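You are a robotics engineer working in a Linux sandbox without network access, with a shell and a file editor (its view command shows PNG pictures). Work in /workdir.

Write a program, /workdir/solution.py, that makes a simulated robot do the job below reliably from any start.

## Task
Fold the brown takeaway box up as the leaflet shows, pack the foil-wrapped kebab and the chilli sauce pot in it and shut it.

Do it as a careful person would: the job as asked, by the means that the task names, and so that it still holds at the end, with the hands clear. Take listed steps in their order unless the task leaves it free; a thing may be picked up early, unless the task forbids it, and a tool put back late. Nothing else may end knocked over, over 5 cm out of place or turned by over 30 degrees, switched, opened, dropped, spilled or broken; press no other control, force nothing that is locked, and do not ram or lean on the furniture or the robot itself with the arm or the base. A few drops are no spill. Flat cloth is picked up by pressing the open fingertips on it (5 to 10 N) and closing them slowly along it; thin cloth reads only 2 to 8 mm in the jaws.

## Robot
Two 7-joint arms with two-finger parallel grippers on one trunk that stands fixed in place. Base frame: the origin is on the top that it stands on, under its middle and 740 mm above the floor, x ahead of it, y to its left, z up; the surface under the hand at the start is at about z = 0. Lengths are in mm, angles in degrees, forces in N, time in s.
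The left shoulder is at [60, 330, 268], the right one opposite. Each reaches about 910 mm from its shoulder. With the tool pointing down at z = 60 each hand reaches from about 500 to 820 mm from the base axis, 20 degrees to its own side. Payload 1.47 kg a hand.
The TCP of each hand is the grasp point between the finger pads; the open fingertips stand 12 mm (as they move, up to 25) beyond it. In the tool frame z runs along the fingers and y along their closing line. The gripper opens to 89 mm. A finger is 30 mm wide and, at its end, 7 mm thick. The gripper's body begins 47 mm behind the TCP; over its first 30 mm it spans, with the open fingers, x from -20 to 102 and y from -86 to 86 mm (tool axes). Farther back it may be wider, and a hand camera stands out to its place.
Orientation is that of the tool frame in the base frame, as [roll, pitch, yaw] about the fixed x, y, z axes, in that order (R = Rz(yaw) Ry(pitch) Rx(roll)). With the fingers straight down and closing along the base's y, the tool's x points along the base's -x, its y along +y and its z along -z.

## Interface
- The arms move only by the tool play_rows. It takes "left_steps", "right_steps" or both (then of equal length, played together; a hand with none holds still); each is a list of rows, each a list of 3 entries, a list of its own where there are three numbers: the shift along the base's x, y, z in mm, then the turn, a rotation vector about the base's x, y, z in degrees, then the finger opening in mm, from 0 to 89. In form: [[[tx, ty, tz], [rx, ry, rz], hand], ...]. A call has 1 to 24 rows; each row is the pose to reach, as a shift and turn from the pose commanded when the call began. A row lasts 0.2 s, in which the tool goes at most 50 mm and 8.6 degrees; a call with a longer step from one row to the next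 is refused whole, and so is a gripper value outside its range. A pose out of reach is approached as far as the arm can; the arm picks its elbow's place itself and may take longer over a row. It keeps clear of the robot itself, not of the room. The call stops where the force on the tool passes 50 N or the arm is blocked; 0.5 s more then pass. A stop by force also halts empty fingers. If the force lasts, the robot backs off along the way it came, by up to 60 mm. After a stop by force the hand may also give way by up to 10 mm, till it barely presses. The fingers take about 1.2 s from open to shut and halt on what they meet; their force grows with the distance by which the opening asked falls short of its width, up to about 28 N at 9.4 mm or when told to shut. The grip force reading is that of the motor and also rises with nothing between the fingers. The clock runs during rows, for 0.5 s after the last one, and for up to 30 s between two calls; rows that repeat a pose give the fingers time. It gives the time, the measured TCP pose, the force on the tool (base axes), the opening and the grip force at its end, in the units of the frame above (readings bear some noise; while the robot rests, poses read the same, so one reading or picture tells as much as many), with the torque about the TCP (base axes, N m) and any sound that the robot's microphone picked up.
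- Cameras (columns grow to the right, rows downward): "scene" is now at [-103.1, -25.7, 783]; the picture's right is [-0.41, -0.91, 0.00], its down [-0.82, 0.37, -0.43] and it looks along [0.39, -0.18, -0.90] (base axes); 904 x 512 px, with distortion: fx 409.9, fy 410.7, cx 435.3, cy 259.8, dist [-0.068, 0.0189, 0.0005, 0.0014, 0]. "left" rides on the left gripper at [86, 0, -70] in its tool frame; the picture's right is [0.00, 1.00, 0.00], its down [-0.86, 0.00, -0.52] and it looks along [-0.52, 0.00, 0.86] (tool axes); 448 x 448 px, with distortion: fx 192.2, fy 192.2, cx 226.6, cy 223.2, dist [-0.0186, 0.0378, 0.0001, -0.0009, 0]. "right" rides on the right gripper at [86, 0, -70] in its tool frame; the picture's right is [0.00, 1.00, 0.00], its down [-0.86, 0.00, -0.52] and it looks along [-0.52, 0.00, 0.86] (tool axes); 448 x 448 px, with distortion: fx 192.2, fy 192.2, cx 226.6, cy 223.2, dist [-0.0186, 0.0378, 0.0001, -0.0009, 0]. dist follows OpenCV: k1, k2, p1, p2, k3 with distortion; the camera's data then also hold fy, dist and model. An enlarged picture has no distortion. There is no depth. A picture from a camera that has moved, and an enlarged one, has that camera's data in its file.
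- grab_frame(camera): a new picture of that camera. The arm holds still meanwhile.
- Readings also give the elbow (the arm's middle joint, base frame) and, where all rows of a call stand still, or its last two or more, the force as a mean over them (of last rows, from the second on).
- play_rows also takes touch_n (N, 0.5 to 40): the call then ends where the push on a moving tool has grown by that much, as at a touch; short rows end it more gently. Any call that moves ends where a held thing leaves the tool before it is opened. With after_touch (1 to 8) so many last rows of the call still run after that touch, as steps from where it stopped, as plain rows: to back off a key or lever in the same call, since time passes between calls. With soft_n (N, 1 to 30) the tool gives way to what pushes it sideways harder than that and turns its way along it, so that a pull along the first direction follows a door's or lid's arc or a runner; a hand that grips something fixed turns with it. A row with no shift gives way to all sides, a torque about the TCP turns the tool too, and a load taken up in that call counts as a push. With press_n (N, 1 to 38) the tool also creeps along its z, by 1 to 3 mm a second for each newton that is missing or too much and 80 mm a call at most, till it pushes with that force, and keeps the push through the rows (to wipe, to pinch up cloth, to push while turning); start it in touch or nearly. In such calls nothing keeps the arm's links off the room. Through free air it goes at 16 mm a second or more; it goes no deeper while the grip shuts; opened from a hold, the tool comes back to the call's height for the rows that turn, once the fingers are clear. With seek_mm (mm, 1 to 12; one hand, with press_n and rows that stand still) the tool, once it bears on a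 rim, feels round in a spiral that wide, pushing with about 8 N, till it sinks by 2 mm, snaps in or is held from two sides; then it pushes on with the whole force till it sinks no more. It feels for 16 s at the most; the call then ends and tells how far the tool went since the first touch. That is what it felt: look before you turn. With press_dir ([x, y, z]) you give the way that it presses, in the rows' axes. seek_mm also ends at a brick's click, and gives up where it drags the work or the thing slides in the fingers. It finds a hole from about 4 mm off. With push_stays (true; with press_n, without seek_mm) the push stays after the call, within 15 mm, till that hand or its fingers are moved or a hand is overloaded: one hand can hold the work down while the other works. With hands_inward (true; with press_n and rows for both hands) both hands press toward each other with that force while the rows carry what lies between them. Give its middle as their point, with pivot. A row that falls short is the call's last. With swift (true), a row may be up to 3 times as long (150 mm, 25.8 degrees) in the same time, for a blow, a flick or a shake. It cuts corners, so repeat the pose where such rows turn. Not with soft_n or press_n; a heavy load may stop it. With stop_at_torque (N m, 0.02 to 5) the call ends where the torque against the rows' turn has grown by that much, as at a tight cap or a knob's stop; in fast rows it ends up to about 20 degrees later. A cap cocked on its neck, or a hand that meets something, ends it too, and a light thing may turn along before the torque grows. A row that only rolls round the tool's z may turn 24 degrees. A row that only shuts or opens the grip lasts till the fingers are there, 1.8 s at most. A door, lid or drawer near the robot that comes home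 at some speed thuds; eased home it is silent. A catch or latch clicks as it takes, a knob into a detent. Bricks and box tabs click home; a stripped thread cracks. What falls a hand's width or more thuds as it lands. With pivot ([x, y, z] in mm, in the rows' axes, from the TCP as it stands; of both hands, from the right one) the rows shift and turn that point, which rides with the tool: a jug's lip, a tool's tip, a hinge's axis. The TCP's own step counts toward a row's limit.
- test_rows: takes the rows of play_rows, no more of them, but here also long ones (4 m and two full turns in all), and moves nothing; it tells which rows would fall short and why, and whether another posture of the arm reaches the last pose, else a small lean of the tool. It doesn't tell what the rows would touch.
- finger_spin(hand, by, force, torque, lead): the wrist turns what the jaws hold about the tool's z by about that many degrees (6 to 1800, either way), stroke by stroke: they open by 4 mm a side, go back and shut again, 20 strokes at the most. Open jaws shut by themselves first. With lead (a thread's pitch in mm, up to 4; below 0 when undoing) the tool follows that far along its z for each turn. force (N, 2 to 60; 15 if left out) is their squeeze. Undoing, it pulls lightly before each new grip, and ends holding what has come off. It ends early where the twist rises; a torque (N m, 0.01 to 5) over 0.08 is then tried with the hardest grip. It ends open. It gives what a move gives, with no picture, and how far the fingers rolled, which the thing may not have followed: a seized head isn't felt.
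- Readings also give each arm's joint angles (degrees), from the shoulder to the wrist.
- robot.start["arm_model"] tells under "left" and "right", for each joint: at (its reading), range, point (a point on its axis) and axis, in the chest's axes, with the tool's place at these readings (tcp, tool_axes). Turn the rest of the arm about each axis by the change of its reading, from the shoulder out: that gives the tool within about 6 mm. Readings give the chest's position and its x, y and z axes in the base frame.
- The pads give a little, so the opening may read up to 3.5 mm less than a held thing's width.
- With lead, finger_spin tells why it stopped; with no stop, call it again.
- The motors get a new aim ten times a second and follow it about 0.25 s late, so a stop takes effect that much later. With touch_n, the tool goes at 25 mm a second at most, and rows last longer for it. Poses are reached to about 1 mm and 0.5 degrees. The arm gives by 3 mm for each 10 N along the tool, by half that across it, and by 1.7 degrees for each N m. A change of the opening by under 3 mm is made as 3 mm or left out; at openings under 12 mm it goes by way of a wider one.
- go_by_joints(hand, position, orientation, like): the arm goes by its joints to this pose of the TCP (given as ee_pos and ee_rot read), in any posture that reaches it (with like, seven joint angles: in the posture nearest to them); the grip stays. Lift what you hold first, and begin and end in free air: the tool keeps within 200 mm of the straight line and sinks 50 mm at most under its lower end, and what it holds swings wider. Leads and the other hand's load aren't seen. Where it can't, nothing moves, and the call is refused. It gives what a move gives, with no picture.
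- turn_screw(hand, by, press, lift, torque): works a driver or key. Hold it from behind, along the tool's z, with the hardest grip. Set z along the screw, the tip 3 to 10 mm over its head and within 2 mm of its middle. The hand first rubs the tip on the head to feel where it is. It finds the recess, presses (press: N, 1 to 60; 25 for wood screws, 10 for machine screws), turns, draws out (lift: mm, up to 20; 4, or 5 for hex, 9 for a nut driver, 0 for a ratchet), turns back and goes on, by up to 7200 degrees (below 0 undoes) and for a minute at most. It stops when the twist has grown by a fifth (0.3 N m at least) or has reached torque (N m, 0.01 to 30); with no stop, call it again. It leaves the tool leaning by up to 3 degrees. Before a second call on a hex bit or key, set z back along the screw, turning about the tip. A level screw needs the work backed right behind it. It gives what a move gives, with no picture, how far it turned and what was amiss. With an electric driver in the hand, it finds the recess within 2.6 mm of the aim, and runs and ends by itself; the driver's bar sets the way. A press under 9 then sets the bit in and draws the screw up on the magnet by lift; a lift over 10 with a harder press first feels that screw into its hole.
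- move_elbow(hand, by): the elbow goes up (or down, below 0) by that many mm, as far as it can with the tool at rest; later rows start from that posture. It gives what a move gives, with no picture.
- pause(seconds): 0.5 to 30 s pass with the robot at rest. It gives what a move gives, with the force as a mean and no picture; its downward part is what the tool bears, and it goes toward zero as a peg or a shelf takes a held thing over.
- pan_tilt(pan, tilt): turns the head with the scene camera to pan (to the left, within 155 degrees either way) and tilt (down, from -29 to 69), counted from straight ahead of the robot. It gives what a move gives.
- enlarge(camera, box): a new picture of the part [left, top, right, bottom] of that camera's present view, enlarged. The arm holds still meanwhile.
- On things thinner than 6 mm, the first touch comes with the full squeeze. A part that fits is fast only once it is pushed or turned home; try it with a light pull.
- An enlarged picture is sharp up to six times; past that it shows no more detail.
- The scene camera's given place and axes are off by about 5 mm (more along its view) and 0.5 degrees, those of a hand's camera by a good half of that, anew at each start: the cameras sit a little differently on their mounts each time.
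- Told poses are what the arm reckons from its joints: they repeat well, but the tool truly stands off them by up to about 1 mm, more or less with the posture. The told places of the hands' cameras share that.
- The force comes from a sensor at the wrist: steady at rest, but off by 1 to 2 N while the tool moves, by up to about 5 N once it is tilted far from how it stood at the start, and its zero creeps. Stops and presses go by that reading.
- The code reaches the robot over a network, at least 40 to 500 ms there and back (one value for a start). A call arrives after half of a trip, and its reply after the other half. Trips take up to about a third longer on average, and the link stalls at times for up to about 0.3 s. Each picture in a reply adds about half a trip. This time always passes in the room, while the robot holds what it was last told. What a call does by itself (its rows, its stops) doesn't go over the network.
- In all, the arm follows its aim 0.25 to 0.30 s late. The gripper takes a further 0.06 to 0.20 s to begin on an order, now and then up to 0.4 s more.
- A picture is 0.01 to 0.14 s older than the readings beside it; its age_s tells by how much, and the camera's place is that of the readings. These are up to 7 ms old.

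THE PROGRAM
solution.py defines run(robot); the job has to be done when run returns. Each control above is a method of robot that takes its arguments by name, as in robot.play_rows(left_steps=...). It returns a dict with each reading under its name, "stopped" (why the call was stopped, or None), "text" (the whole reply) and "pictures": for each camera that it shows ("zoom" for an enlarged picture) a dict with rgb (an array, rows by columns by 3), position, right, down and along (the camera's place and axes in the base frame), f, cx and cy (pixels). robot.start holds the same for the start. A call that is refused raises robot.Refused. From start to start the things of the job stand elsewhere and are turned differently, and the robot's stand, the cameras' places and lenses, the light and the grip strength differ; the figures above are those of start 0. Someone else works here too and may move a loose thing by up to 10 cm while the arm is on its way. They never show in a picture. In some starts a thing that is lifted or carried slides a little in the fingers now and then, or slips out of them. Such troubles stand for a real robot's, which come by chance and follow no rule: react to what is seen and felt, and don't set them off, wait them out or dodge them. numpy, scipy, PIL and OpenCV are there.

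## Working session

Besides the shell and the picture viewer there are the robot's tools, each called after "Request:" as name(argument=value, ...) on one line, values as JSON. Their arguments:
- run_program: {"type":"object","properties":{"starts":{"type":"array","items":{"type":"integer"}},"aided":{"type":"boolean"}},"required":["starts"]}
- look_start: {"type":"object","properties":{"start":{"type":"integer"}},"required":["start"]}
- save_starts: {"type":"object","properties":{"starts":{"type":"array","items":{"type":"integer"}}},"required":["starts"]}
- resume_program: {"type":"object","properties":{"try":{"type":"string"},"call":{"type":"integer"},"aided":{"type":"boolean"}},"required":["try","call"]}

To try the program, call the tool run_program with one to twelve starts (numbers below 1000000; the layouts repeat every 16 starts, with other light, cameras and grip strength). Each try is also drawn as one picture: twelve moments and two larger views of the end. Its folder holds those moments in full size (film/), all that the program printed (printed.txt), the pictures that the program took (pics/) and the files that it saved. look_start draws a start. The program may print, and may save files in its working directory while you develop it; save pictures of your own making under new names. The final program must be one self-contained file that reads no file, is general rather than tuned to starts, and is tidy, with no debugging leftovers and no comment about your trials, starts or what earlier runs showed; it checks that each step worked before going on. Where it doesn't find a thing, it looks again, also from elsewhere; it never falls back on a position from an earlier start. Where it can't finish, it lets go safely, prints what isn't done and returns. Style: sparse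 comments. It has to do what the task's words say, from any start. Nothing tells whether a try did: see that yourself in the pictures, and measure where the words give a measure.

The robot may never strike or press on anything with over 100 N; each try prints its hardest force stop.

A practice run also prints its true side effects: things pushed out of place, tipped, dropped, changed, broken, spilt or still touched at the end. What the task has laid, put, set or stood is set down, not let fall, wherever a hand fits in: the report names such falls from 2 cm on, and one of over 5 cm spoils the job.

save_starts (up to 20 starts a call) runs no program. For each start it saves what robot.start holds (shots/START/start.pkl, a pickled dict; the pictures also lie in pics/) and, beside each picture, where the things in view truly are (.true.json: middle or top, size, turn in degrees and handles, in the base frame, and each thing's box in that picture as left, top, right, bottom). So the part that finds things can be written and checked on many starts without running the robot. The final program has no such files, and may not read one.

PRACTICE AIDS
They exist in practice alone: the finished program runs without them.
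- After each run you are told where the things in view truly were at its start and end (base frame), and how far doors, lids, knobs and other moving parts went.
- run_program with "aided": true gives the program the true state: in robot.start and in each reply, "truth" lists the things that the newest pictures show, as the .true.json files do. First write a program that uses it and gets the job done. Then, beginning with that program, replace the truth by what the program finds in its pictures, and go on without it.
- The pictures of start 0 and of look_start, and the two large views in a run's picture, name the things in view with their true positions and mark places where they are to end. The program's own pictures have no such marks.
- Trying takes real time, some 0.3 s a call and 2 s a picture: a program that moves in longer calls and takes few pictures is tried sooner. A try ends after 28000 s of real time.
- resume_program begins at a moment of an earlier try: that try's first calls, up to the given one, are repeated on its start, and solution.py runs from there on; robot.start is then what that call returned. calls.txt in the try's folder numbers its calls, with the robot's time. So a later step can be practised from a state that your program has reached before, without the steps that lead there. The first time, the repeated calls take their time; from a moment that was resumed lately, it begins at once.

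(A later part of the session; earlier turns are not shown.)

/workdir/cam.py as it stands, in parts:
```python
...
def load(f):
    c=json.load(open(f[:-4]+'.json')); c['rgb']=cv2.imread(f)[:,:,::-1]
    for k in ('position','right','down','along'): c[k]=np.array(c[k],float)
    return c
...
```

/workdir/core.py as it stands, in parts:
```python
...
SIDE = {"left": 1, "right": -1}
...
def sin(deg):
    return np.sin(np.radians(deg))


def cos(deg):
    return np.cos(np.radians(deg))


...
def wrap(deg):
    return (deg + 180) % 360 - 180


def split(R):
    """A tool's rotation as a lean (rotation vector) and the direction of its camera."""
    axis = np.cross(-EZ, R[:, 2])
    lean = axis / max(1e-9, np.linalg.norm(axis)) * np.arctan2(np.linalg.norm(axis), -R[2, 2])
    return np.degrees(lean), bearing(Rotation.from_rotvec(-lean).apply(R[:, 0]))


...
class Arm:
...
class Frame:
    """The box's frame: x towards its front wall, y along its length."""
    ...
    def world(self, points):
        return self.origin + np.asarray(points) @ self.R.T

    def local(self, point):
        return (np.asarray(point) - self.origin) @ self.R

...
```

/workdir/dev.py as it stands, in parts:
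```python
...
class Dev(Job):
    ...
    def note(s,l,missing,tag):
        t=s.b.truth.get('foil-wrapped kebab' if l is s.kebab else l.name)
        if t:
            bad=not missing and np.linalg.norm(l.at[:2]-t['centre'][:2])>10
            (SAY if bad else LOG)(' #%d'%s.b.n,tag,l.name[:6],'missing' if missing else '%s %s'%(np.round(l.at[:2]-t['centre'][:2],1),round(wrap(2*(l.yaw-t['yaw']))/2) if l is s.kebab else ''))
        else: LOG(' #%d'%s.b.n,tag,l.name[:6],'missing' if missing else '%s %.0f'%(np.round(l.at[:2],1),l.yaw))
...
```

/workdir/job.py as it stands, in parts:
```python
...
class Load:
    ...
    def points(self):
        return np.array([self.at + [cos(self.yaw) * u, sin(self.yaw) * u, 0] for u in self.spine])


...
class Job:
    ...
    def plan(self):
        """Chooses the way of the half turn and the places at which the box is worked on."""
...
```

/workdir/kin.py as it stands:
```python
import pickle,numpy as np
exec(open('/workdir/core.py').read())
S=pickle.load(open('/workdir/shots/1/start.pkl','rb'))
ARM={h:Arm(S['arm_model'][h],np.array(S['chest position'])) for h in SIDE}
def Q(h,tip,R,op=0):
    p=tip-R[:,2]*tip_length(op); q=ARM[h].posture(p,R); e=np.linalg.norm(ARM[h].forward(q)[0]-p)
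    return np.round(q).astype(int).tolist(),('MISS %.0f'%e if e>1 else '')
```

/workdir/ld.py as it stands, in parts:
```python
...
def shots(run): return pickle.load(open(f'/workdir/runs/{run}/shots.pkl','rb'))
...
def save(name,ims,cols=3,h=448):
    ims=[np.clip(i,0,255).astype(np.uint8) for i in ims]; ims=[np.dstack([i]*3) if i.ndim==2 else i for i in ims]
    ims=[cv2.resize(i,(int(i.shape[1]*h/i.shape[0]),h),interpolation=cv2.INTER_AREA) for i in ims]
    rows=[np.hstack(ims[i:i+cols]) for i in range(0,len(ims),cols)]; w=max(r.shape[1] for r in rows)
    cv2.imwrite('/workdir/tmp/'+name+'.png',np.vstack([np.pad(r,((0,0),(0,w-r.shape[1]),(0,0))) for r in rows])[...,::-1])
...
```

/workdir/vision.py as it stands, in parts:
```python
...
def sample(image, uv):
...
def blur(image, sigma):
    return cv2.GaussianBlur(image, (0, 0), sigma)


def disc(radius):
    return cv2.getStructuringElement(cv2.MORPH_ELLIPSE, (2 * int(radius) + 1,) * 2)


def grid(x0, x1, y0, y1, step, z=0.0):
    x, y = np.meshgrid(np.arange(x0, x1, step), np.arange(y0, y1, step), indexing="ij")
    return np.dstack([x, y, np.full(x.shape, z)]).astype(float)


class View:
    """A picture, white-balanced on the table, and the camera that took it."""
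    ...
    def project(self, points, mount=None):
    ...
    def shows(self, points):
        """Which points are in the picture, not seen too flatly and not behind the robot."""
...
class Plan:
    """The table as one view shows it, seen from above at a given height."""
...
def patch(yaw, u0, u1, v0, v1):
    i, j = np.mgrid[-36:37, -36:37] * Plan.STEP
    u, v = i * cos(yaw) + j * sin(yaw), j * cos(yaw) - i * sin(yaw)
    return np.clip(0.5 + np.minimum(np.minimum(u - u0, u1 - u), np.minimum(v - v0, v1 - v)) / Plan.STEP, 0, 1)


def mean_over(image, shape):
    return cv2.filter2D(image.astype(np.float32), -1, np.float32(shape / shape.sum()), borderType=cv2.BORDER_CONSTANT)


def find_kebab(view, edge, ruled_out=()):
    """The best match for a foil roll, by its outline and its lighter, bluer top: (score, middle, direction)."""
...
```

View /workdir/tmp/v.png

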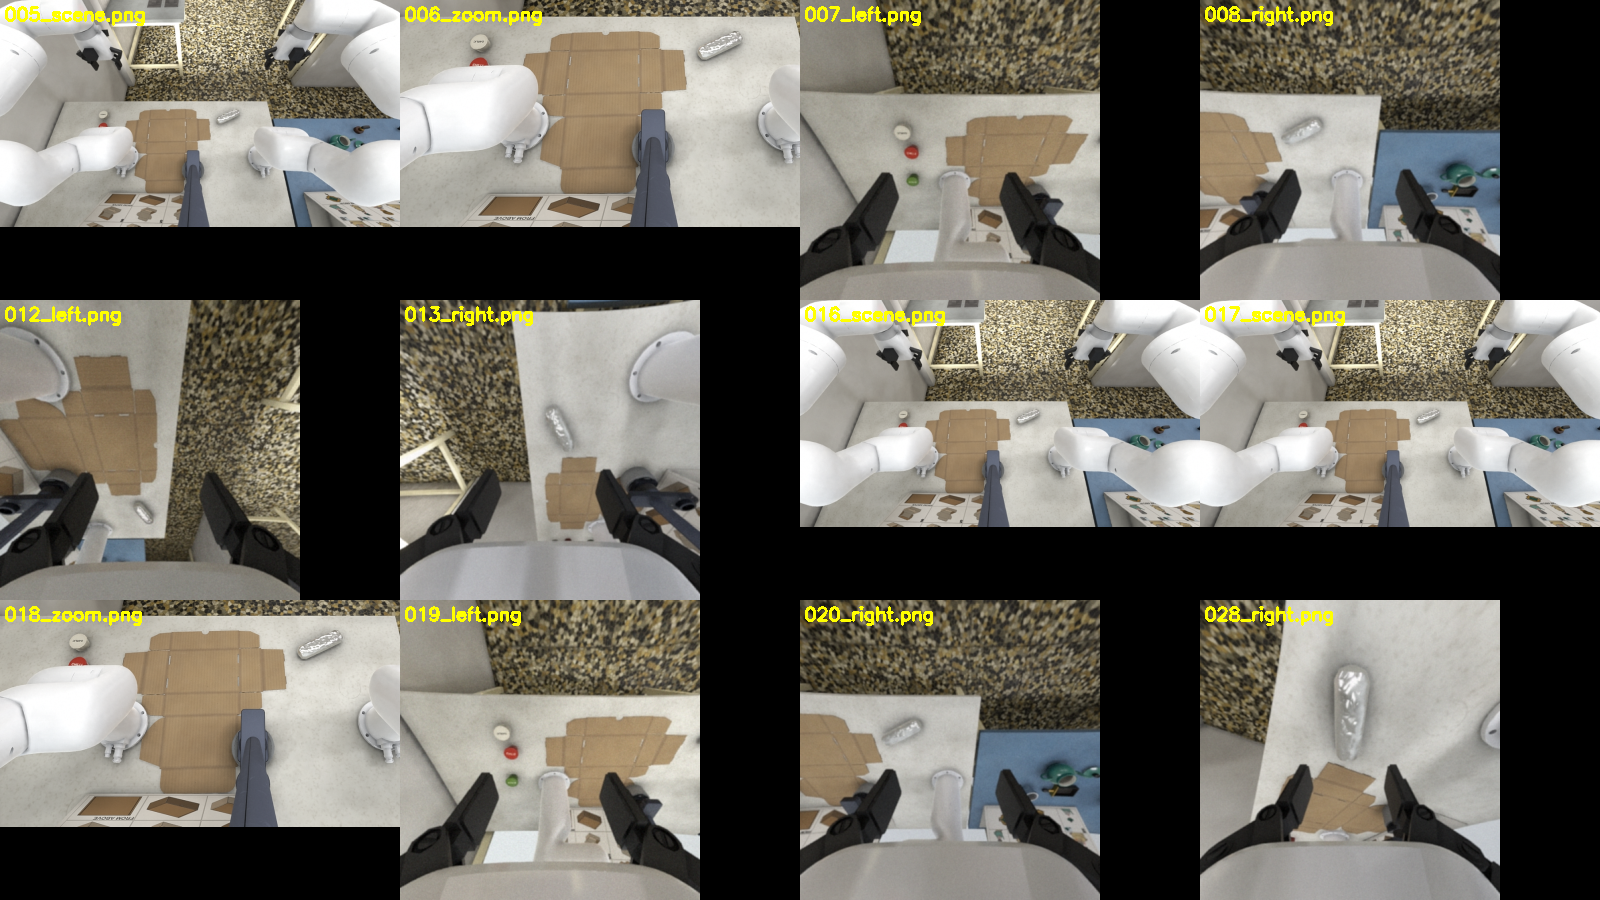

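```bash
cd /workdir && cat ld.py; cat runs/074_start49/pics/028_right.json; ls runs/*/shots.pkl | wc -l; du -ch runs/*/shots.pkl | tail -1; ls tmp | tr '\n' ' '; nproc
```

```text
import pickle,sys,glob
exec(open('/workdir/kin.py').read())
for n in ('vision','steps','job'): exec(open(f'/workdir/{n}.py').read())
def shots(run): return pickle.load(open(f'/workdir/runs/{run}/shots.pkl','rb'))
def V(d):
    sh=dict(d['shot']); sh['rgb']=cv2.imdecode(sh['rgb'],1)
    return View(d['camera'],sh,d['mount'].copy(),d['links'],d['cast'])
def save(name,ims,cols=3,h=448):
    ims=[np.clip(i,0,255).astype(np.uint8) for i in ims]; ims=[np.dstack([i]*3) if i.ndim==2 else i for i in ims]
    ims=[cv2.resize(i,(int(i.shape[1]*h/i.shape[0]),h),interpolation=cv2.INTER_AREA) for i in ims]
    rows=[np.hstack(ims[i:i+cols]) for i in range(0,len(ims),cols)]; w=max(r.shape[1] for r in rows)
    cv2.imwrite('/workdir/tmp/'+name+'.png',np.vstack([np.pad(r,((0,0),(0,w-r.shape[1]),(0,0))) for r in rows])[...,::-1])
def fixfolds(fo):
    fo=dict(fo)
    for t in(-1,1):
        if ('ears',t) in fo: fo['front ear',t]=fo['back ear',t]=fo.pop(('ears',t))
    return fo
def groups(run):
    G=[]
    for d in shots(run):
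        d['folds']=fixfolds(d['folds'])
        if d['camera']=='scene' and 'dist' not in d['shot']: G.append([d])
        elif G and d['camera']!='scene' and d['n']==G[-1][-1]['n']+1: G[-1].append(d)
    return G
{"position": [328.1, -272.7, 171.6], "right": [-0.8658, -0.5004, 0.0005], "down": [-0.3754, 0.6501, 0.6607], "along": [-0.331, 0.5717, -0.7507], "f": 192.2, "cx": 226.6, "cy": 223.2, "fy": 192.2, "dist": [-0.0186, 0.0378, 0.0001, -0.0009, 0], "model": "radial", "age_s": 0.045}61
1.4G	total
L.pkl a a.png a.py b blank.png cal.pkl cd.png chk.png col.png core.py core_v1.py da.txt da2.txt db.txt db2.txt dry_after.txt dry_before.txt e1.py e2.py e3.py eq.py final_072.py g0.png g1.png g2.png g3.png hov.png job.py job_body.py job_head.py job_v1.py k.png leaf.png m16.png main.py p16.py p7.py pk.py pk2.py r1.py rnd1.txt sh.py steps.py steps_035.py steps_v1.py steps_v2.py steps_v3.py sv.png tidy1.py top.png v.png vision.py vision_v1.py x.py z.png 2
```

```bash
cd /workdir && cat > tmp/kd.py <<'E'
# dataset of views for the kebab detector
import sys,json,glob,pickle,os
sys.path.insert(0,'/workdir'); from ld import *
D=[];seen=set()
for p in sorted(glob.glob('/workdir/runs/*/shots.pkl')):
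    run=p.split('/')[-2]
    if int(run[:3])<51: continue
    S=shots(run); k=0
    for d in S:
        t=d['truth'].get('foil-wrapped kebab')
        if not t or d['stage'] not in (0,1,9): continue
        st=int(run.split('start')[1])
        key=(st,d['camera'],'dist' in d['shot'],tuple(np.round(np.array(d['shot']['position'])/25)),tuple(np.round(np.array(t['centre'])/20)),d['stage']>1)
        if key in seen: continue
        seen.add(key)
        f=Frame(*d['box']); l=f.local(t['centre'])
        if abs(l[0])<63 and abs(l[1])<100: continue
        D.append(dict(run=run,n=d['n'],stage=d['stage'],camera=d['camera'],shot=d['shot'],mount=d['mount'],links=d['links'],cast=d['cast'],at=t['centre'],yaw=t['yaw'],edge=335 if st%16 in(13,15) else 385,start=st,folds=d['folds'],box=d['box']))
casts={}
for p in sorted(glob.glob('/workdir/runs/074_start49/pics/*.png'))[3:24]:
    sh=json.load(open(p[:-3]+'json')); rgb=cv2.imread(p)[...,::-1].copy(); cam=p.split('_')[-1][:-4].replace('zoom','scene')
    v=View(cam,dict(sh,rgb=rgb),np.zeros(6),[],casts.get(cam)); casts.setdefault(cam,v.cast)
    D.append(dict(run='074_start49',n=int(p.split('/')[-1][:3]),stage=0,camera=cam,shot=dict(sh,rgb=cv2.imencode('.png',rgb)[1]),mount=np.zeros(6),links=[],cast=casts[cam],at=[280,-190,15],yaw=116,edge=385,start=49,folds={},box=(207,136,1)))
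pickle.dump(D,open('/workdir/tmp/kd.pkl','wb')); print(len(D),len({d['start'] for d in D}))
for d in D:
    if d['start']==49:
        s,at,yaw=find_kebab(V(d),385); print(d['n'],d['camera'],round(s,3),at[:2],yaw)
E
time python3 tmp/kd.py
```

```text
533 34
5 scene 0.358 [ 272.5 -190. ] 120
6 scene 0.434 [ 267.5 -185. ] 120
7 left 0.216 [122.5 325. ] 50
8 right 0.343 [ 282.5 -190. ] 118
12 left 0.234 [ 77.5 295. ] 42
13 right 0.339 [ 282.5 -195. ] 116
16 scene 0.352 [ 272.5 -190. ] 120
17 scene 0.358 [ 272.5 -190. ] 120
18 scene 0.438 [ 267.5 -185. ] 120
19 left 0.217 [115. 330.] 58
20 right 0.36 [ 280.  -187.5] 120
28 right 0.255 [ 282.5 -190. ] 116
32 scene 0.358 [ 272.5 -190. ] 120
33 left 0.219 [117.5 327.5] 56
34 right 0.36 [ 282.5 -190. ] 118
40 right 0.302 [ 282.5 -190. ] 114
43 scene 0.349 [ 272.5 -190. ] 120
44 left 0.218 [117.5 327.5] 56
45 right 0.37 [ 280.  -187.5] 118
49 left 0.301 [ 277.5 -190. ] 116
50 scene 0.367 [ 272.5 -190. ] 120
real	0m41.907s
user	0m37.903s
sys	0m1.630s
```

Request:
save_starts(starts=[1000,1001,1002,1003,1004,1005,1006,1007,1008,1009,1010,1011,1012,1013,1014,1015,1016,1017,1018,1019])

```text
shots/1000: start.pkl, pics/000_scene.true.json, pics/000_right.true.json, pics/000_left.true.json
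shots/1001: start.pkl, pics/000_scene.true.json, pics/000_right.true.json, pics/000_left.true.json
shots/1002: start.pkl, pics/000_scene.true.json, pics/000_right.true.json, pics/000_left.true.json
shots/1003: start.pkl, pics/000_scene.true.json, pics/000_right.true.json, pics/000_left.true.json
shots/1004: start.pkl, pics/000_scene.true.json, pics/000_right.true.json, pics/000_left.true.json
shots/1005: start.pkl, pics/000_scene.true.json, pics/000_right.true.json, pics/000_left.true.json
shots/1006: start.pkl, pics/000_scene.true.json, pics/000_right.true.json, pics/000_left.true.json
shots/1007: start.pkl, pics/000_scene.true.json, pics/000_right.true.json, pics/000_left.true.json
shots/1008: start.pkl, pics/000_scene.true.json, pics/000_right.true.json, pics/000_left.true.json
shots/1009: start.pkl, pics/000_scene.true.json, pics/000_right.true.json, pics/000_left.true.json
shots/1010: start.pkl, pics/000_scene.true.json, pics/000_right.true.json, pics/000_left.true.json
shots/1011: start.pkl, pics/000_scene.true.json, pics/000_right.true.json, pics/000_left.true.json
shots/1012: start.pkl, pics/000_scene.true.json, pics/000_right.true.json, pics/000_left.true.json
shots/1013: start.pkl, pics/000_scene.true.json, pics/000_right.true.json, pics/000_left.true.json
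shots/1014: start.pkl, pics/000_scene.true.json, pics/000_right.true.json, pics/000_left.true.json
shots/1015: start.pkl, pics/000_scene.true.json, pics/000_right.true.json, pics/000_left.true.json
shots/1016: start.pkl, pics/000_scene.true.json, pics/000_right.true.json, pics/000_left.true.json
shots/1017: start.pkl, pics/000_scene.true.json, pics/000_right.true.json, pics/000_left.true.json
shots/1018: start.pkl, pics/000_scene.true.json, pics/000_right.true.json, pics/000_left.true.json
shots/1019: start.pkl, pics/000_scene.true.json, pics/000_right.true.json, pics/000_left.true.json
```

```bash
cd /workdir && cat shots/1003/pics/000_scene.true.json | head -c 700; echo; cat > tmp/ke.py <<'E'
import sys,pickle
sys.path.insert(0,'/workdir'); from ld import *
from multiprocessing import Pool
D=pickle.load(open('/workdir/tmp/kd.pkl','rb'))
def kind(d):
    if d['camera']=='scene': return 'scene' if 'dist' in d['shot'] else 'zoom'
    return 'close' if d['shot']['position'][2]<230 else 'hand'
def one(d):
    v=V(d); at=np.array(d['at'],float); pts=at+np.outer(np.linspace(-65,65,9),[cos(d['yaw']),sin(d['yaw']),0]); vis=v.shows(pts).mean()
    s,p,yaw=find_kebab(v,d['edge']); ok=np.linalg.norm(p[:2]-at[:2])<25
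    fs,fp,_=find_kebab(v,d['edge'],[at+np.array([i,j,0]) for i in range(-60,61,20) for j in range(-60,61,20)]) if ok else (s,p,0)
    return kind(d),vis,s if ok else 0,fs,np.linalg.norm(p[:2]-at[:2]),abs(wrap(2*(yaw-d['yaw'])))/2,fp
if __name__=='__main__':
    R=Pool(2).map(one,D); pickle.dump(R,open('/workdir/tmp/ke.pkl','wb'))
    for k in('scene','zoom','hand','close'):
        t=np.array([r[2] for r in R if r[0]==k and r[1]==1]); f=np.array([r[3] for r in R if r[0]==k])
        print(k,len(t),'true',np.round(np.percentile(t,[0,2,5,10,25,50,90]),2),len(f),'false',np.round(np.percentile(f,[50,90,95,98,100]),2))
E
time python3 tmp/ke.py
```

```text
{"time_s": 0.0, "things": [{"name": "brown takeaway box", "centre": [236.0, 120.0, 1.0], "size": [201.0, 127.0, 2.0], "yaw": 86.0, "tilt": 0, "foot_top_z": [0.0, 2.0], "box": [379, 196, 484, 275]}, {"name": "foil-wrapped kebab", "centre": [113.0, -177.0, 15.0], "size": [140.0, 40.0, 30.0], "yaw": 54.0, "tilt": 0, "foot_top_z": [0.0, 30.0], "box": [526, 293, 582, 354]}, {"name": "brown takeaway box inside", "top": [232.0, 121.0, 2.0], "size": [162.0, 101.0], "yaw": 86.0}, {"name": "chilli sauce pot", "centre": [222.0, 621.0, 14.0], "size": [47.0, 47.0, 28.0], "yaw": -136.0, "tilt": 0, "foot_top_z": [0.0, 28.0]}, {"name": "brown takeaway box front wall", "centre": [329.0, 113.0, 1.0], "moves":
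Still running in the background as job /tmp/bash_jobs.1000/fc8ea6a8266d (pid 12444).
```

Request:
save_starts(starts=[1020,1021,1022,1023,1024,1025,1026,1027,1028,1029,1030,1031,1032,1033,1034,1035,1036,1037,1038,1039])

```text
shots/1020: start.pkl, pics/000_scene.true.json, pics/000_right.true.json, pics/000_left.true.json
shots/1021: start.pkl, pics/000_scene.true.json, pics/000_right.true.json, pics/000_left.true.json
shots/1022: start.pkl, pics/000_scene.true.json, pics/000_right.true.json, pics/000_left.true.json
shots/1023: start.pkl, pics/000_scene.true.json, pics/000_right.true.json, pics/000_left.true.json
shots/1024: start.pkl, pics/000_scene.true.json, pics/000_right.true.json, pics/000_left.true.json
shots/1025: start.pkl, pics/000_scene.true.json, pics/000_right.true.json, pics/000_left.true.json
shots/1026: start.pkl, pics/000_scene.true.json, pics/000_right.true.json, pics/000_left.true.json
shots/1027: start.pkl, pics/000_scene.true.json, pics/000_right.true.json, pics/000_left.true.json
shots/1028: start.pkl, pics/000_scene.true.json, pics/000_right.true.json, pics/000_left.true.json
shots/1029: start.pkl, pics/000_scene.true.json, pics/000_right.true.json, pics/000_left.true.json
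shots/1030: start.pkl, pics/000_scene.true.json, pics/000_right.true.json, pics/000_left.true.json
shots/1031: start.pkl, pics/000_scene.true.json, pics/000_right.true.json, pics/000_left.true.json
shots/1032: start.pkl, pics/000_scene.true.json, pics/000_right.true.json, pics/000_left.true.json
shots/1033: start.pkl, pics/000_scene.true.json, pics/000_right.true.json, pics/000_left.true.json
shots/1034: start.pkl, pics/000_scene.true.json, pics/000_right.true.json, pics/000_left.true.json
shots/1035: start.pkl, pics/000_scene.true.json, pics/000_right.true.json, pics/000_left.true.json
shots/1036: start.pkl, pics/000_scene.true.json, pics/000_right.true.json, pics/000_left.true.json
shots/1037: start.pkl, pics/000_scene.true.json, pics/000_right.true.json, pics/000_left.true.json
shots/1038: start.pkl, pics/000_scene.true.json, pics/000_right.true.json, pics/000_left.true.json
shots/1039: start.pkl, pics/000_scene.true.json, pics/000_right.true.json, pics/000_left.true.json
```

Request:
save_starts(starts=[1040,1041,1042,1043,1044,1045,1046,1047,1048,1049,1050,1051,1052,1053,1054,1055,1056,1057,1058,1059])

```text
shots/1040: start.pkl, pics/000_scene.true.json, pics/000_right.true.json, pics/000_left.true.json
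shots/1041: start.pkl, pics/000_scene.true.json, pics/000_right.true.json, pics/000_left.true.json
shots/1042: start.pkl, pics/000_scene.true.json, pics/000_right.true.json, pics/000_left.true.json
shots/1043: start.pkl, pics/000_scene.true.json, pics/000_right.true.json, pics/000_left.true.json
shots/1044: start.pkl, pics/000_scene.true.json, pics/000_right.true.json, pics/000_left.true.json
shots/1045: start.pkl, pics/000_scene.true.json, pics/000_right.true.json, pics/000_left.true.json
shots/1046: start.pkl, pics/000_scene.true.json, pics/000_right.true.json, pics/000_left.true.json
shots/1047: start.pkl, pics/000_scene.true.json, pics/000_right.true.json, pics/000_left.true.json
shots/1048: start.pkl, pics/000_scene.true.json, pics/000_right.true.json, pics/000_left.true.json
shots/1049: start.pkl, pics/000_scene.true.json, pics/000_right.true.json, pics/000_left.true.json
shots/1050: start.pkl, pics/000_scene.true.json, pics/000_right.true.json, pics/000_left.true.json
shots/1051: start.pkl, pics/000_scene.true.json, pics/000_right.true.json, pics/000_left.true.json
shots/1052: start.pkl, pics/000_scene.true.json, pics/000_right.true.json, pics/000_left.true.json
shots/1053: start.pkl, pics/000_scene.true.json, pics/000_right.true.json, pics/000_left.true.json
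shots/1054: start.pkl, pics/000_scene.true.json, pics/000_right.true.json, pics/000_left.true.json
shots/1055: start.pkl, pics/000_scene.true.json, pics/000_right.true.json, pics/000_left.true.json
shots/1056: start.pkl, pics/000_scene.true.json, pics/000_right.true.json, pics/000_left.true.json
shots/1057: start.pkl, pics/000_scene.true.json, pics/000_right.true.json, pics/000_left.true.json
shots/1058: start.pkl, pics/000_scene.true.json, pics/000_right.true.json, pics/000_left.true.json
shots/1059: start.pkl, pics/000_scene.true.json, pics/000_right.true.json, pics/000_left.true.json
```

Request:
save_starts(starts=[1060,1061,1062,1063,1064,1065,1066,1067,1068,1069,1070,1071,1072,1073,1074,1075,1076,1077,1078,1079])

```text
shots/1060: start.pkl, pics/000_scene.true.json, pics/000_right.true.json, pics/000_left.true.json
shots/1061: start.pkl, pics/000_scene.true.json, pics/000_right.true.json, pics/000_left.true.json
shots/1062: start.pkl, pics/000_scene.true.json, pics/000_right.true.json, pics/000_left.true.json
shots/1063: start.pkl, pics/000_scene.true.json, pics/000_right.true.json, pics/000_left.true.json
shots/1064: start.pkl, pics/000_scene.true.json, pics/000_right.true.json, pics/000_left.true.json
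shots/1065: start.pkl, pics/000_scene.true.json, pics/000_right.true.json, pics/000_left.true.json
shots/1066: start.pkl, pics/000_scene.true.json, pics/000_right.true.json, pics/000_left.true.json
shots/1067: start.pkl, pics/000_scene.true.json, pics/000_right.true.json, pics/000_left.true.json
shots/1068: start.pkl, pics/000_scene.true.json, pics/000_right.true.json, pics/000_left.true.json
shots/1069: start.pkl, pics/000_scene.true.json, pics/000_right.true.json, pics/000_left.true.json
shots/1070: start.pkl, pics/000_scene.true.json, pics/000_right.true.json, pics/000_left.true.json
shots/1071: start.pkl, pics/000_scene.true.json, pics/000_right.true.json, pics/000_left.true.json
shots/1072: start.pkl, pics/000_scene.true.json, pics/000_right.true.json, pics/000_left.true.json
shots/1073: start.pkl, pics/000_scene.true.json, pics/000_right.true.json, pics/000_left.true.json
shots/1074: start.pkl, pics/000_scene.true.json, pics/000_right.true.json, pics/000_left.true.json
shots/1075: start.pkl, pics/000_scene.true.json, pics/000_right.true.json, pics/000_left.true.json
shots/1076: start.pkl, pics/000_scene.true.json, pics/000_right.true.json, pics/000_left.true.json
shots/1077: start.pkl, pics/000_scene.true.json, pics/000_right.true.json, pics/000_left.true.json
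shots/1078: start.pkl, pics/000_scene.true.json, pics/000_right.true.json, pics/000_left.true.json
shots/1079: start.pkl, pics/000_scene.true.json, pics/000_right.true.json, pics/000_left.true.json
```

```bash
cd /workdir; tail -5 /tmp/bash_jobs.1000/fc8ea6a8266d/stdout; cat /tmp/bash_jobs.1000/fc8ea6a8266d/stderr
```

```text
{"time_s": 0.0, "things": [{"name": "brown takeaway box", "centre": [236.0, 120.0, 1.0], "size": [201.0, 127.0, 2.0], "yaw": 86.0, "tilt": 0, "foot_top_z": [0.0, 2.0], "box": [379, 196, 484, 275]}, {"name": "foil-wrapped kebab", "centre": [113.0, -177.0, 15.0], "size": [140.0, 40.0, 30.0], "yaw": 54.0, "tilt": 0, "foot_top_z": [0.0, 30.0], "box": [526, 293, 582, 354]}, {"name": "brown takeaway box inside", "top": [232.0, 121.0, 2.0], "size": [162.0, 101.0], "yaw": 86.0}, {"name": "chilli sauce pot", "centre": [222.0, 621.0, 14.0], "size": [47.0, 47.0, 28.0], "yaw": -136.0, "tilt": 0, "foot_top_z": [0.0, 28.0]}, {"name": "brown takeaway box front wall", "centre": [329.0, 113.0, 1.0], "moves":
scene 51 true [0.27 0.32 0.32 0.34 0.37 0.41 0.47] 68 false [0.17 0.22 0.25 0.25 0.26]
zoom 55 true [0.26 0.32 0.34 0.35 0.38 0.42 0.48] 89 false [0.16 0.2  0.22 0.23 0.23]
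hand 122 true [0.   0.07 0.19 0.3  0.36 0.46 0.6 ] 285 false [0.17 0.21 0.23 0.26 0.29]
close 58 true [0.25 0.3  0.3  0.32 0.38 0.44 0.57] 91 false [0.14 0.18 0.19 0.21 0.22]

real	14m27.167s
user	26m33.538s
sys	0m1.749s
```

```bash
cd /workdir && cat > tmp/kv.py <<'E'
import sys,pickle
sys.path.insert(0,'/workdir'); from ld import *
D=pickle.load(open('/workdir/tmp/kd.pkl','rb')); R=pickle.load(open('/workdir/tmp/ke.pkl','rb'))
def crop(d,at,yaw,txt):
    v=V(d); pts=Frame(*at[:2],yaw).world(grid(-100,100,-100,100,1,21)); im=np.clip(sample(v.rgb,v.project(pts))*170,0,255).astype(np.uint8).copy()
    cv2.putText(im,txt,(2,14),0,.45,(255,255,0),1); return im
T=sorted([i for i,r in enumerate(R) if r[1]==1],key=lambda i:R[i][2])[:24]
F=sorted(range(len(R)),key=lambda i:-R[i][3])[:64:4]
ims=[crop(D[i],D[i]['at'],D[i]['yaw'],'%d %s %.2f'%(D[i]['start'],R[i][0],R[i][2])) for i in T]+[crop(D[i],R[i][6],0,'F%d %s %.2f'%(D[i]['start'],R[i][0],R[i][3])) for i in F]
save('v',ims,8,200)
E
python3 tmp/kv.py
```

```text
(no output)
```

View /workdir/tmp/v.png

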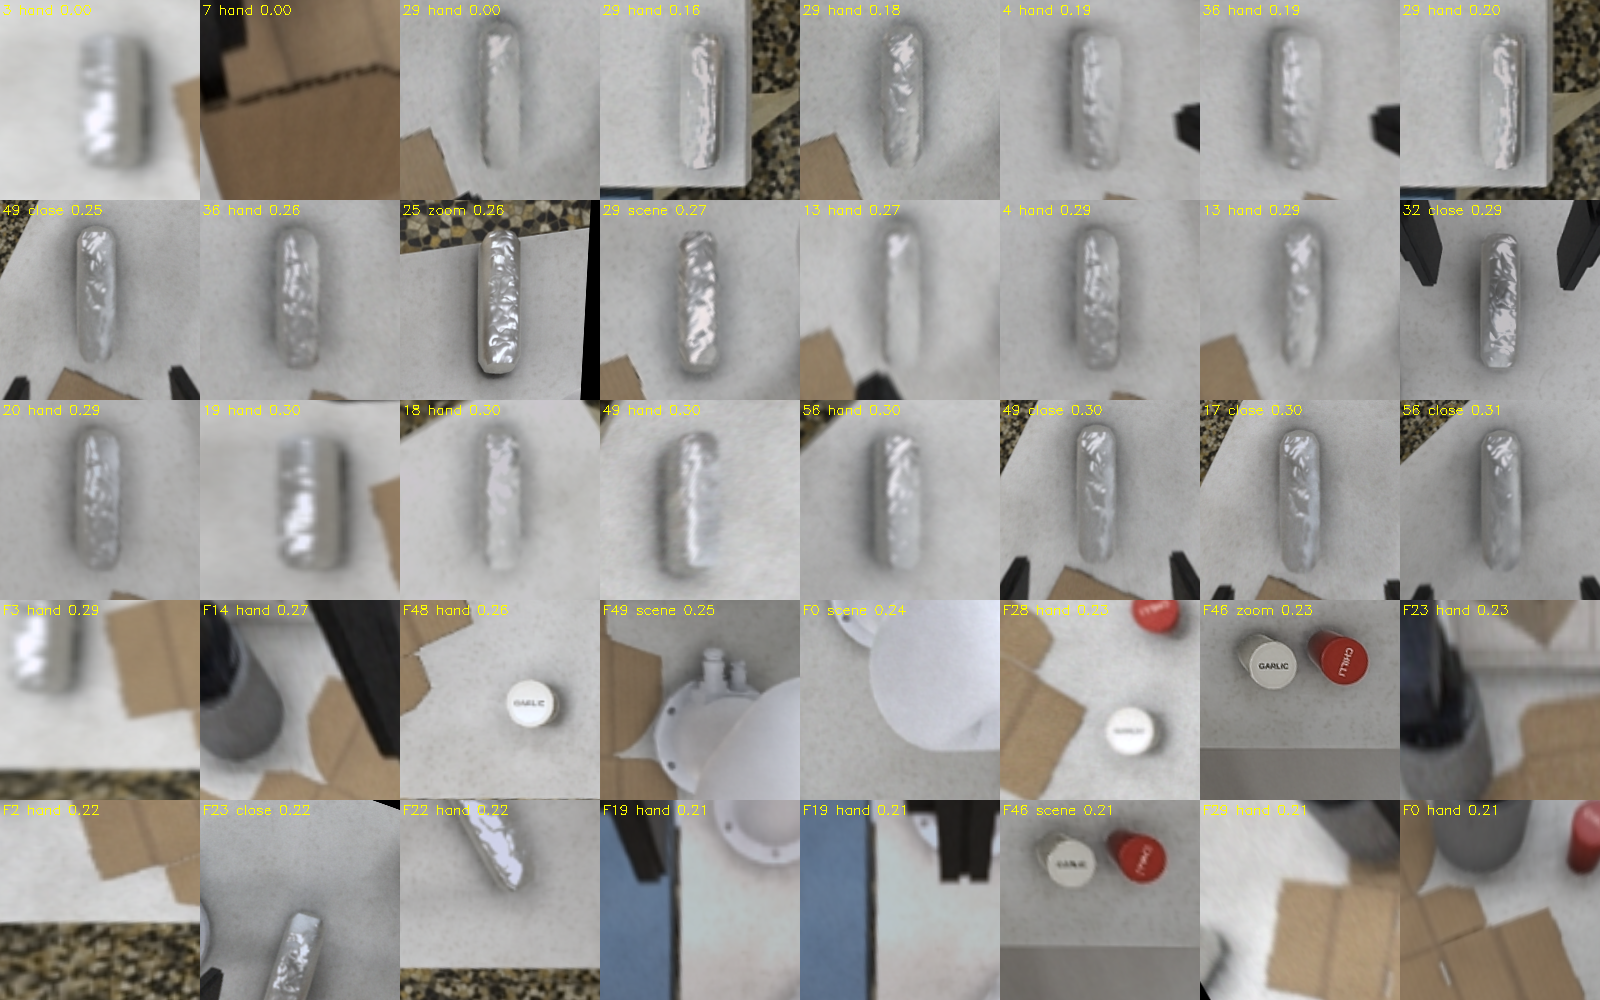

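```bash
cd /workdir && cat kin.py | head -20; cat > tmp/kd2.py <<'E'
import sys,json,glob,pickle
sys.path.insert(0,'/workdir'); from ld import *
D=[d for d in pickle.load(open('/workdir/tmp/kd.pkl','rb')) if d['start']<1000]
for st in range(1000,1080):
    S=pickle.load(open('/workdir/shots/%d/start.pkl'%st,'rb')); chest=np.array(S['chest position'])
    links=[b for h in SIDE for b in Arm(S['arm_model'][h],chest).links(S[h+'_joint angles'])]
    T={}
    for cam in('scene','left','right'):
        for t in json.load(open('/workdir/shots/%d/pics/000_%s.true.json'%(st,cam)))['things']: T[t['name']]=t
    if 'foil-wrapped kebab' not in T: print('no truth',st); continue
    t=T['foil-wrapped kebab']; bx=T['brown takeaway box']
    for cam,sh in S['pictures'].items():
        try:
            v=View(cam,sh,np.zeros(6),links)
            if v.shows(grid(120,320,-430,430,8)).mean()<0.2: continue
        except Exception as e: continue
        D.append(dict(run='s%d'%st,n=0,stage=0,camera=cam,shot=dict(sh,rgb=cv2.imencode('.png',sh['rgb'])[1]),mount=np.zeros(6),links=links,cast=v.cast,at=t['centre'],yaw=t['yaw'],edge=335 if st%16 in(13,15) else 385,start=st,folds={},box=(*bx['centre'][:2],bx['yaw']-90),truth=T))
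pickle.dump(D,open('/workdir/tmp/kd.pkl','wb')); print(len(D))
E
export OMP_NUM_THREADS=1 OPENBLAS_NUM_THREADS=1; time python3 tmp/kd2.py; python3 - <<'E'
import sys,pickle,time,cProfile
sys.path.insert(0,'/workdir'); from ld import *
cv2.setNumThreads(1)
d=pickle.load(open('/workdir/tmp/kd.pkl','rb'))[0]; v=V(d)
t=time.time(); Plan(v,21,385); print(time.time()-t); t=time.time(); find_kebab(v,385); print(time.time()-t)
E
```

```text
import pickle,numpy as np
exec(open('/workdir/core.py').read())
S=pickle.load(open('/workdir/shots/1/start.pkl','rb'))
ARM={h:Arm(S['arm_model'][h],np.array(S['chest position'])) for h in SIDE}
def Q(h,tip,R,op=0):
    p=tip-R[:,2]*tip_length(op); q=ARM[h].posture(p,R); e=np.linalg.norm(ARM[h].forward(q)[0]-p)
    return np.round(q).astype(int).tolist(),('MISS %.0f'%e if e>1 else '')
711
0.017481565475463867
1.2852563858032227
real	0m7.291s
user	0m6.217s
sys	0m0.979s
```

```bash
cd /workdir && cat > tmp/kf.py <<'E'
import sys,pickle,time
sys.path.insert(0,'/workdir'); from ld import *
cv2.setNumThreads(1)
from multiprocessing import Pool
D=pickle.load(open('/workdir/tmp/kd.pkl','rb'))
def kind(d):
    if d['camera']=='scene': return 'scene' if 'dist' in d['shot'] else 'zoom'
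    return 'close' if d['shot']['position'][2]<230 else 'hand'
def small(yaw,u,v):
    p=patch(yaw,-u,u,-v,v); return p[28:-28,28:-28]
def feats(plan):
    pale=cv2.erode(plan.pale.astype(np.uint8),disc(1)).astype(np.float32)
    rel=lambda im:pale*np.clip(im-blur(im*pale,16)/(blur(pale,16)+1e-3),-0.3,0.3)
    L,C=rel(plan.light),rel(5*plan.cool)
    slope=np.array(np.gradient(plan.light))*cv2.erode(pale,disc(1))
    foreign=np.float32(plan.seen&~plan.pale&~plan.card)
    def F(yaw):
        c,s=cos(yaw)/2.5,sin(yaw)/2.5
        def at(im,u,v): return cv2.warpAffine(im,np.float32([[1,0,u*s+v*c],[0,1,u*c-v*s]]),im.shape[::-1],flags=cv2.INTER_NEAREST|cv2.WARP_INVERSE_MAP)
        U=(-48,-16,16,48)
        along,across=(np.float32(np.minimum(np.abs(slope[0]*cos(a)+slope[1]*sin(a)),0.08)) for a in(yaw,yaw+90))
        wide,thin=small(yaw,16,12),small(yaw,16,4)
        Lw,Lt,Cw,Aw,Xt,Pw=mean_over(L,wide),mean_over(L,thin),mean_over(C,wide),mean_over(along,wide),mean_over(across,thin),mean_over(pale,wide)
        top=np.array([at(Lw,u,0) for u in U]); halo=np.array([[np.minimum(at(Lt,u,t*20),at(Lt,u,t*27)) for u in U] for t in(-1,1)])
        out=np.array([[at(Lt,u,t*45) for u in U] for t in(-1,1)])
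        tex=np.sort([at(Aw,u,0) for u in U],0); cool=np.array([at(Cw,u,0) for u in U]); pl=np.array([at(Pw,u,0) for u in U])
        edge=np.array([[at(Xt,u,t*16) for u in U] for t in(-1,1)])
        calm=np.mean([at(Aw,u,t*40) for u in U for t in(-1,1)],0); calm2=np.mean([at(Xt,u,t*42) for u in U for t in(-1,1)],0)
        ridge=np.sort(top-halo.mean(0),0); dip=(out-halo).mean(1); hm=halo.mean(1)
        Le,Ae=mean_over(L,small(yaw+90,12,4)),mean_over(along,small(yaw+90,12,4))
        endL=np.array([at(Le,t*76,0) for t in(-1,1)]); endA=np.array([at(Ae,t*67,0) for t in(-1,1)]); beyond=np.array([at(Aw,t*100,0) for t in(-1,1)])
        fo=mean_over(foreign,patch(yaw,-85,85,-45,45))
        return dict(top=top.mean(0),halomax=hm.max(0),halomin=hm.min(0),dipmin=dip.min(0),dipmax=dip.max(0),ridge0=ridge[0],ridge1=ridge[1],tex0=tex[0],tex1=tex[1],texm=tex.mean(0),cool=cool.mean(0),pale0=pl.min(0),
            edgemin=edge.mean(1).min(0),edgemax=edge.mean(1).max(0),edge0=edge.mean(0).min(0),calm=calm,calm2=calm2,endL=endL.mean(0),endLmax=endL.max(0),endA=endA.mean(0),endAmin=endA.min(0),beyond=beyond.max(0),foreign=fo)
    return F
W0=dict(top=1,halomax=-.7,edgemin=2,ridge0=1,tex1=2,endA=1,calm2=-2,foreign=-.5)
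def one(a):
    i,W=a; d=D[i]; v=V(d); plan=Plan(v,21,d['edge']); F=feats(plan); at=np.array(d['at'],float)
    vis=v.shows(at+np.outer(np.linspace(-65,65,9),[cos(d['yaw']),sin(d['yaw']),0])).mean()
    loc=Frame(*at[:2],d['yaw']).local(plan.points); far=(np.abs(loc[...,0])>130)|(np.abs(loc[...,1])>70)
    neg=[]
    for yaw in range(0,180,15):
        f=F(yaw); S=sum(w*f[k] for k,w in W.items())*far*(f['foreign']<.25)
        for _ in range(2):
            c=np.unravel_index(S.argmax(),S.shape); neg.append((S[c],[x[c] for x in f.values()],plan.points[c],yaw)); S[max(0,c[0]-20):c[0]+20,max(0,c[1]-20):c[1]+20]=-9
    neg=sorted(neg,key=lambda x:-x[0])[:6]
    f=F(d['yaw']); S=np.where((np.abs(loc[...,0])<20)&(np.abs(loc[...,1])<14),sum(w*f[k] for k,w in W.items()),-9); c=np.unravel_index(S.argmax(),S.shape)
    return dict(i=i,kind=kind(d),vis=vis,pos=(S[c],[x[c] for x in f.values()],loc[c]),neg=neg,names=list(f))
def run(W,ids=None):
    with Pool(2) as p: return p.map(one,[(i,W) for i in (ids or range(len(D)))])
def report(R):
    for k in('scene','zoom','hand','close'):
        t=np.array([r['pos'][0] for r in R if r['kind']==k and r['vis']==1]); f=np.array([r['neg'][0][0] for r in R if r['kind']==k])
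        print(k,len(t),'true',np.round(np.percentile(t,[0,2,5,10,25,50,90]),2),len(f),'false',np.round(np.percentile(f,[50,90,95,98,100]),2))
if __name__=='__main__':
    t=time.time(); one((0,W0)); print(time.time()-t)
    R=run(W0); report(R); pickle.dump(R,open('/workdir/tmp/kf0.pkl','wb'))
E
export OMP_NUM_THREADS=1 OPENBLAS_NUM_THREADS=1; time python3 tmp/kf.py
```

```text
0.7788143157958984
scene 111 true [0.34 0.34 0.37 0.4  0.45 0.52 0.68] 148 false [0.19 0.23 0.24 0.25 0.28]
zoom 55 true [0.4  0.4  0.42 0.43 0.46 0.52 0.62] 89 false [0.18 0.2  0.24 0.27 0.28]
hand 139 true [0.   0.14 0.21 0.29 0.34 0.4  0.55] 383 false [0.14 0.23 0.25 0.27 0.31]
close 58 true [0.25 0.27 0.29 0.3  0.36 0.42 0.58] 91 false [0.1  0.17 0.18 0.21 0.24]
real	4m18.665s
user	8m24.993s
sys	0m4.722s
```

```bash
cd /workdir && cat > tmp/kl.py <<'E'
import pickle,numpy as np,glob,sys
from scipy.optimize import minimize
Rs=[pickle.load(open(p,'rb')) for p in sorted(glob.glob('/workdir/tmp/kf?.pkl'))]; R=Rs[-1]; names=R[0]['names']
pos=[r for r in R if r['vis']==1 and r['pos'][0]>0.1]
P=np.array([r['pos'][1] for r in pos]); N=np.array([n[1] for RR in Rs for r in RR for n in r['neg']]); kinds=np.array([r['kind'] for r in pos])
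def fitw(idx,lam=.003):
    X=np.vstack([P,N])[:,idx]; sd=X.std(0); X=X/sd; y=np.r_[np.ones(len(P)),-np.ones(len(N))]; wt=np.r_[np.ones(len(P))*4,np.ones(len(N))]
    def c(w):
        m=np.maximum(0,1-y*(X@w[:-1]+w[-1])); g=-2*wt*m*y
        return (wt*m*m).sum()/100+lam*(w[:-1]**2).sum(), np.r_[g@X,g.sum()]/100+2*lam*np.r_[w[:-1],0]
    r=minimize(c,np.zeros(len(idx)+1),jac=True,method='L-BFGS-B'); return r.fun,r.x[:-1]/sd,r.x[-1]
for i,n in enumerate(names): print('%-8s pos %s neg %s'%(n,np.round(np.percentile(P[:,i],[1,10,50,99]),3),np.round(np.percentile(N[:,i],[1,50,90,99]),3)))
idx=[]
for _ in range(9):
    f,j=min((fitw(idx+[j])[0],j) for j in range(len(names)) if j not in idx); idx.append(j); f,w,b=fitw(idx)
    sp,sn=P[:,idx]@w+b,N[:,idx]@w+b
    print('%.3f'%f,{names[k]:round(x,1) for k,x in zip(idx,w.tolist())},round(b,2),'pos',np.round(np.percentile(sp,[0,1,5,50]),2),'close',round(sp[kinds=='close'].min(),2),'neg',np.round(np.percentile(sn,[50,99,100]),2))
E
python3 tmp/kl.py
```

```text
top      pos [-0.052  0.011  0.061  0.155] neg [-0.005  0.042  0.082  0.13 ]
halomax  pos [-0.212 -0.177 -0.128 -0.014] neg [-0.085  0.001  0.04   0.071]
halomin  pos [-0.292 -0.282 -0.231 -0.161] neg [-0.268 -0.047  0.     0.019]
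dipmin   pos [0.013 0.092 0.153 0.244] neg [-0.115 -0.004  0.036  0.076]
dipmax   pos [0.119 0.183 0.222 0.295] neg [-0.03   0.026  0.137  0.283]
ridge0   pos [0.056 0.119 0.184 0.323] neg [-0.002  0.031  0.109  0.179]
ridge1   pos [0.103 0.135 0.205 0.34 ] neg [0.003 0.041 0.115 0.185]
tex0     pos [0.003 0.006 0.022 0.043] neg [-0.     0.004  0.006  0.01 ]
tex1     pos [0.005 0.009 0.026 0.047] neg [0.    0.005 0.021 0.029]
texm     pos [0.009 0.017 0.03  0.047] neg [0.002 0.006 0.022 0.029]
cool     pos [0.008 0.06  0.12  0.236] neg [-0.06   0.005  0.04   0.194]
pale0    pos [0.848 1.    1.    1.   ] neg [0. 1. 1. 1.]
edgemin  pos [0.016 0.029 0.045 0.061] neg [0.    0.006 0.018 0.024]
edgemax  pos [0.032 0.043 0.054 0.073] neg [0.003 0.016 0.034 0.06 ]
edge0    pos [0.016 0.026 0.039 0.06 ] neg [0.    0.005 0.011 0.027]
calm     pos [0.002 0.005 0.006 0.011] neg [0.    0.006 0.011 0.016]
calm2    pos [0.004 0.014 0.018 0.035] neg [0.    0.006 0.012 0.02 ]
endL     pos [-0.195 -0.14  -0.077  0.028] neg [-0.174  0.     0.04   0.085]
endLmax  pos [-0.144 -0.075 -0.02   0.068] neg [-0.135  0.02   0.063  0.122]
endA     pos [0.014 0.022 0.037 0.062] neg [0.    0.008 0.036 0.052]
endAmin  pos [0.002 0.01  0.028 0.056] neg [-0.     0.003  0.01   0.037]
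beyond   pos [0.003 0.005 0.009 0.024] neg [0.    0.005 0.022 0.048]
foreign  pos [-0.    -0.     0.     0.067] neg [-0.     0.002  0.026  0.092]
4.241 {'edgemin': 117.1} -2.95 pos [-2.06 -1.04 -0.03  2.33] close 0.31 neg [-2.23 -0.15  0.56]
0.469 {'edgemin': 171.8, 'halomin': -20.6} -7.23 pos [-1.26  0.38  1.82  5.28] close 1.76 neg [-4.56 -0.85  0.4 ]
0.080 {'edgemin': 288.5, 'halomin': -20.1, 'calm2': 184.3} -12.25 pos [0.57 1.18 2.51 8.66] close 2.39 neg [-7.4  -1.65  0.14]
0.031 {'edgemin': 194.6, 'halomin': -13.7, 'calm2': 139.5, 'endL': -9.0} -8.76 pos [0.75 1.13 2.06 6.49] close 1.88 neg [-5.33 -1.41 -0.4 ]
0.015 {'edgemin': 143.7, 'halomin': -12.3, 'calm2': 84.5, 'endL': -9.7, 'cool': 6.5} -6.93 pos [0.91 1.12 2.13 5.53] close 2.0 neg [-4.21 -1.39 -0.74]
0.009 {'edgemin': 93.2, 'halomin': -11.0, 'calm2': 66.4, 'endL': -10.2, 'cool': 7.6, 'tex0': 93.4} -6.31 pos [0.94 1.07 2.21 5.3 ] close 1.94 neg [-3.86 -1.37 -0.82]
0.006 {'edgemin': 83.1, 'halomin': -6.4, 'calm2': 59.9, 'endL': -8.0, 'cool': 6.4, 'tex0': 87.4, 'ridge1': 5.0} -5.73 pos [0.98 0.99 1.95 4.85] close 1.72 neg [-3.47 -1.35 -0.81]
0.005 {'edgemin': 58.2, 'halomin': -5.8, 'calm2': 58.2, 'endL': -6.4, 'cool': 7.2, 'tex0': 83.8, 'ridge1': 6.0, 'halomax': -6.4} -5.27 pos [0.97 1.   2.24 4.97] close 2.21 neg [-3.28 -1.31 -0.93]
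0.004 {'edgemin': 62.6, 'halomin': -5.9, 'calm2': 59.8, 'endL': -4.3, 'cool': 5.7, 'tex0': 77.7, 'ridge1': 5.0, 'halomax': -6.1, 'endAmin': 15.1} -5.34 pos [0.97 1.05 2.09 4.9 ] close 2.08 neg [-3.33 -1.25 -0.94]
```

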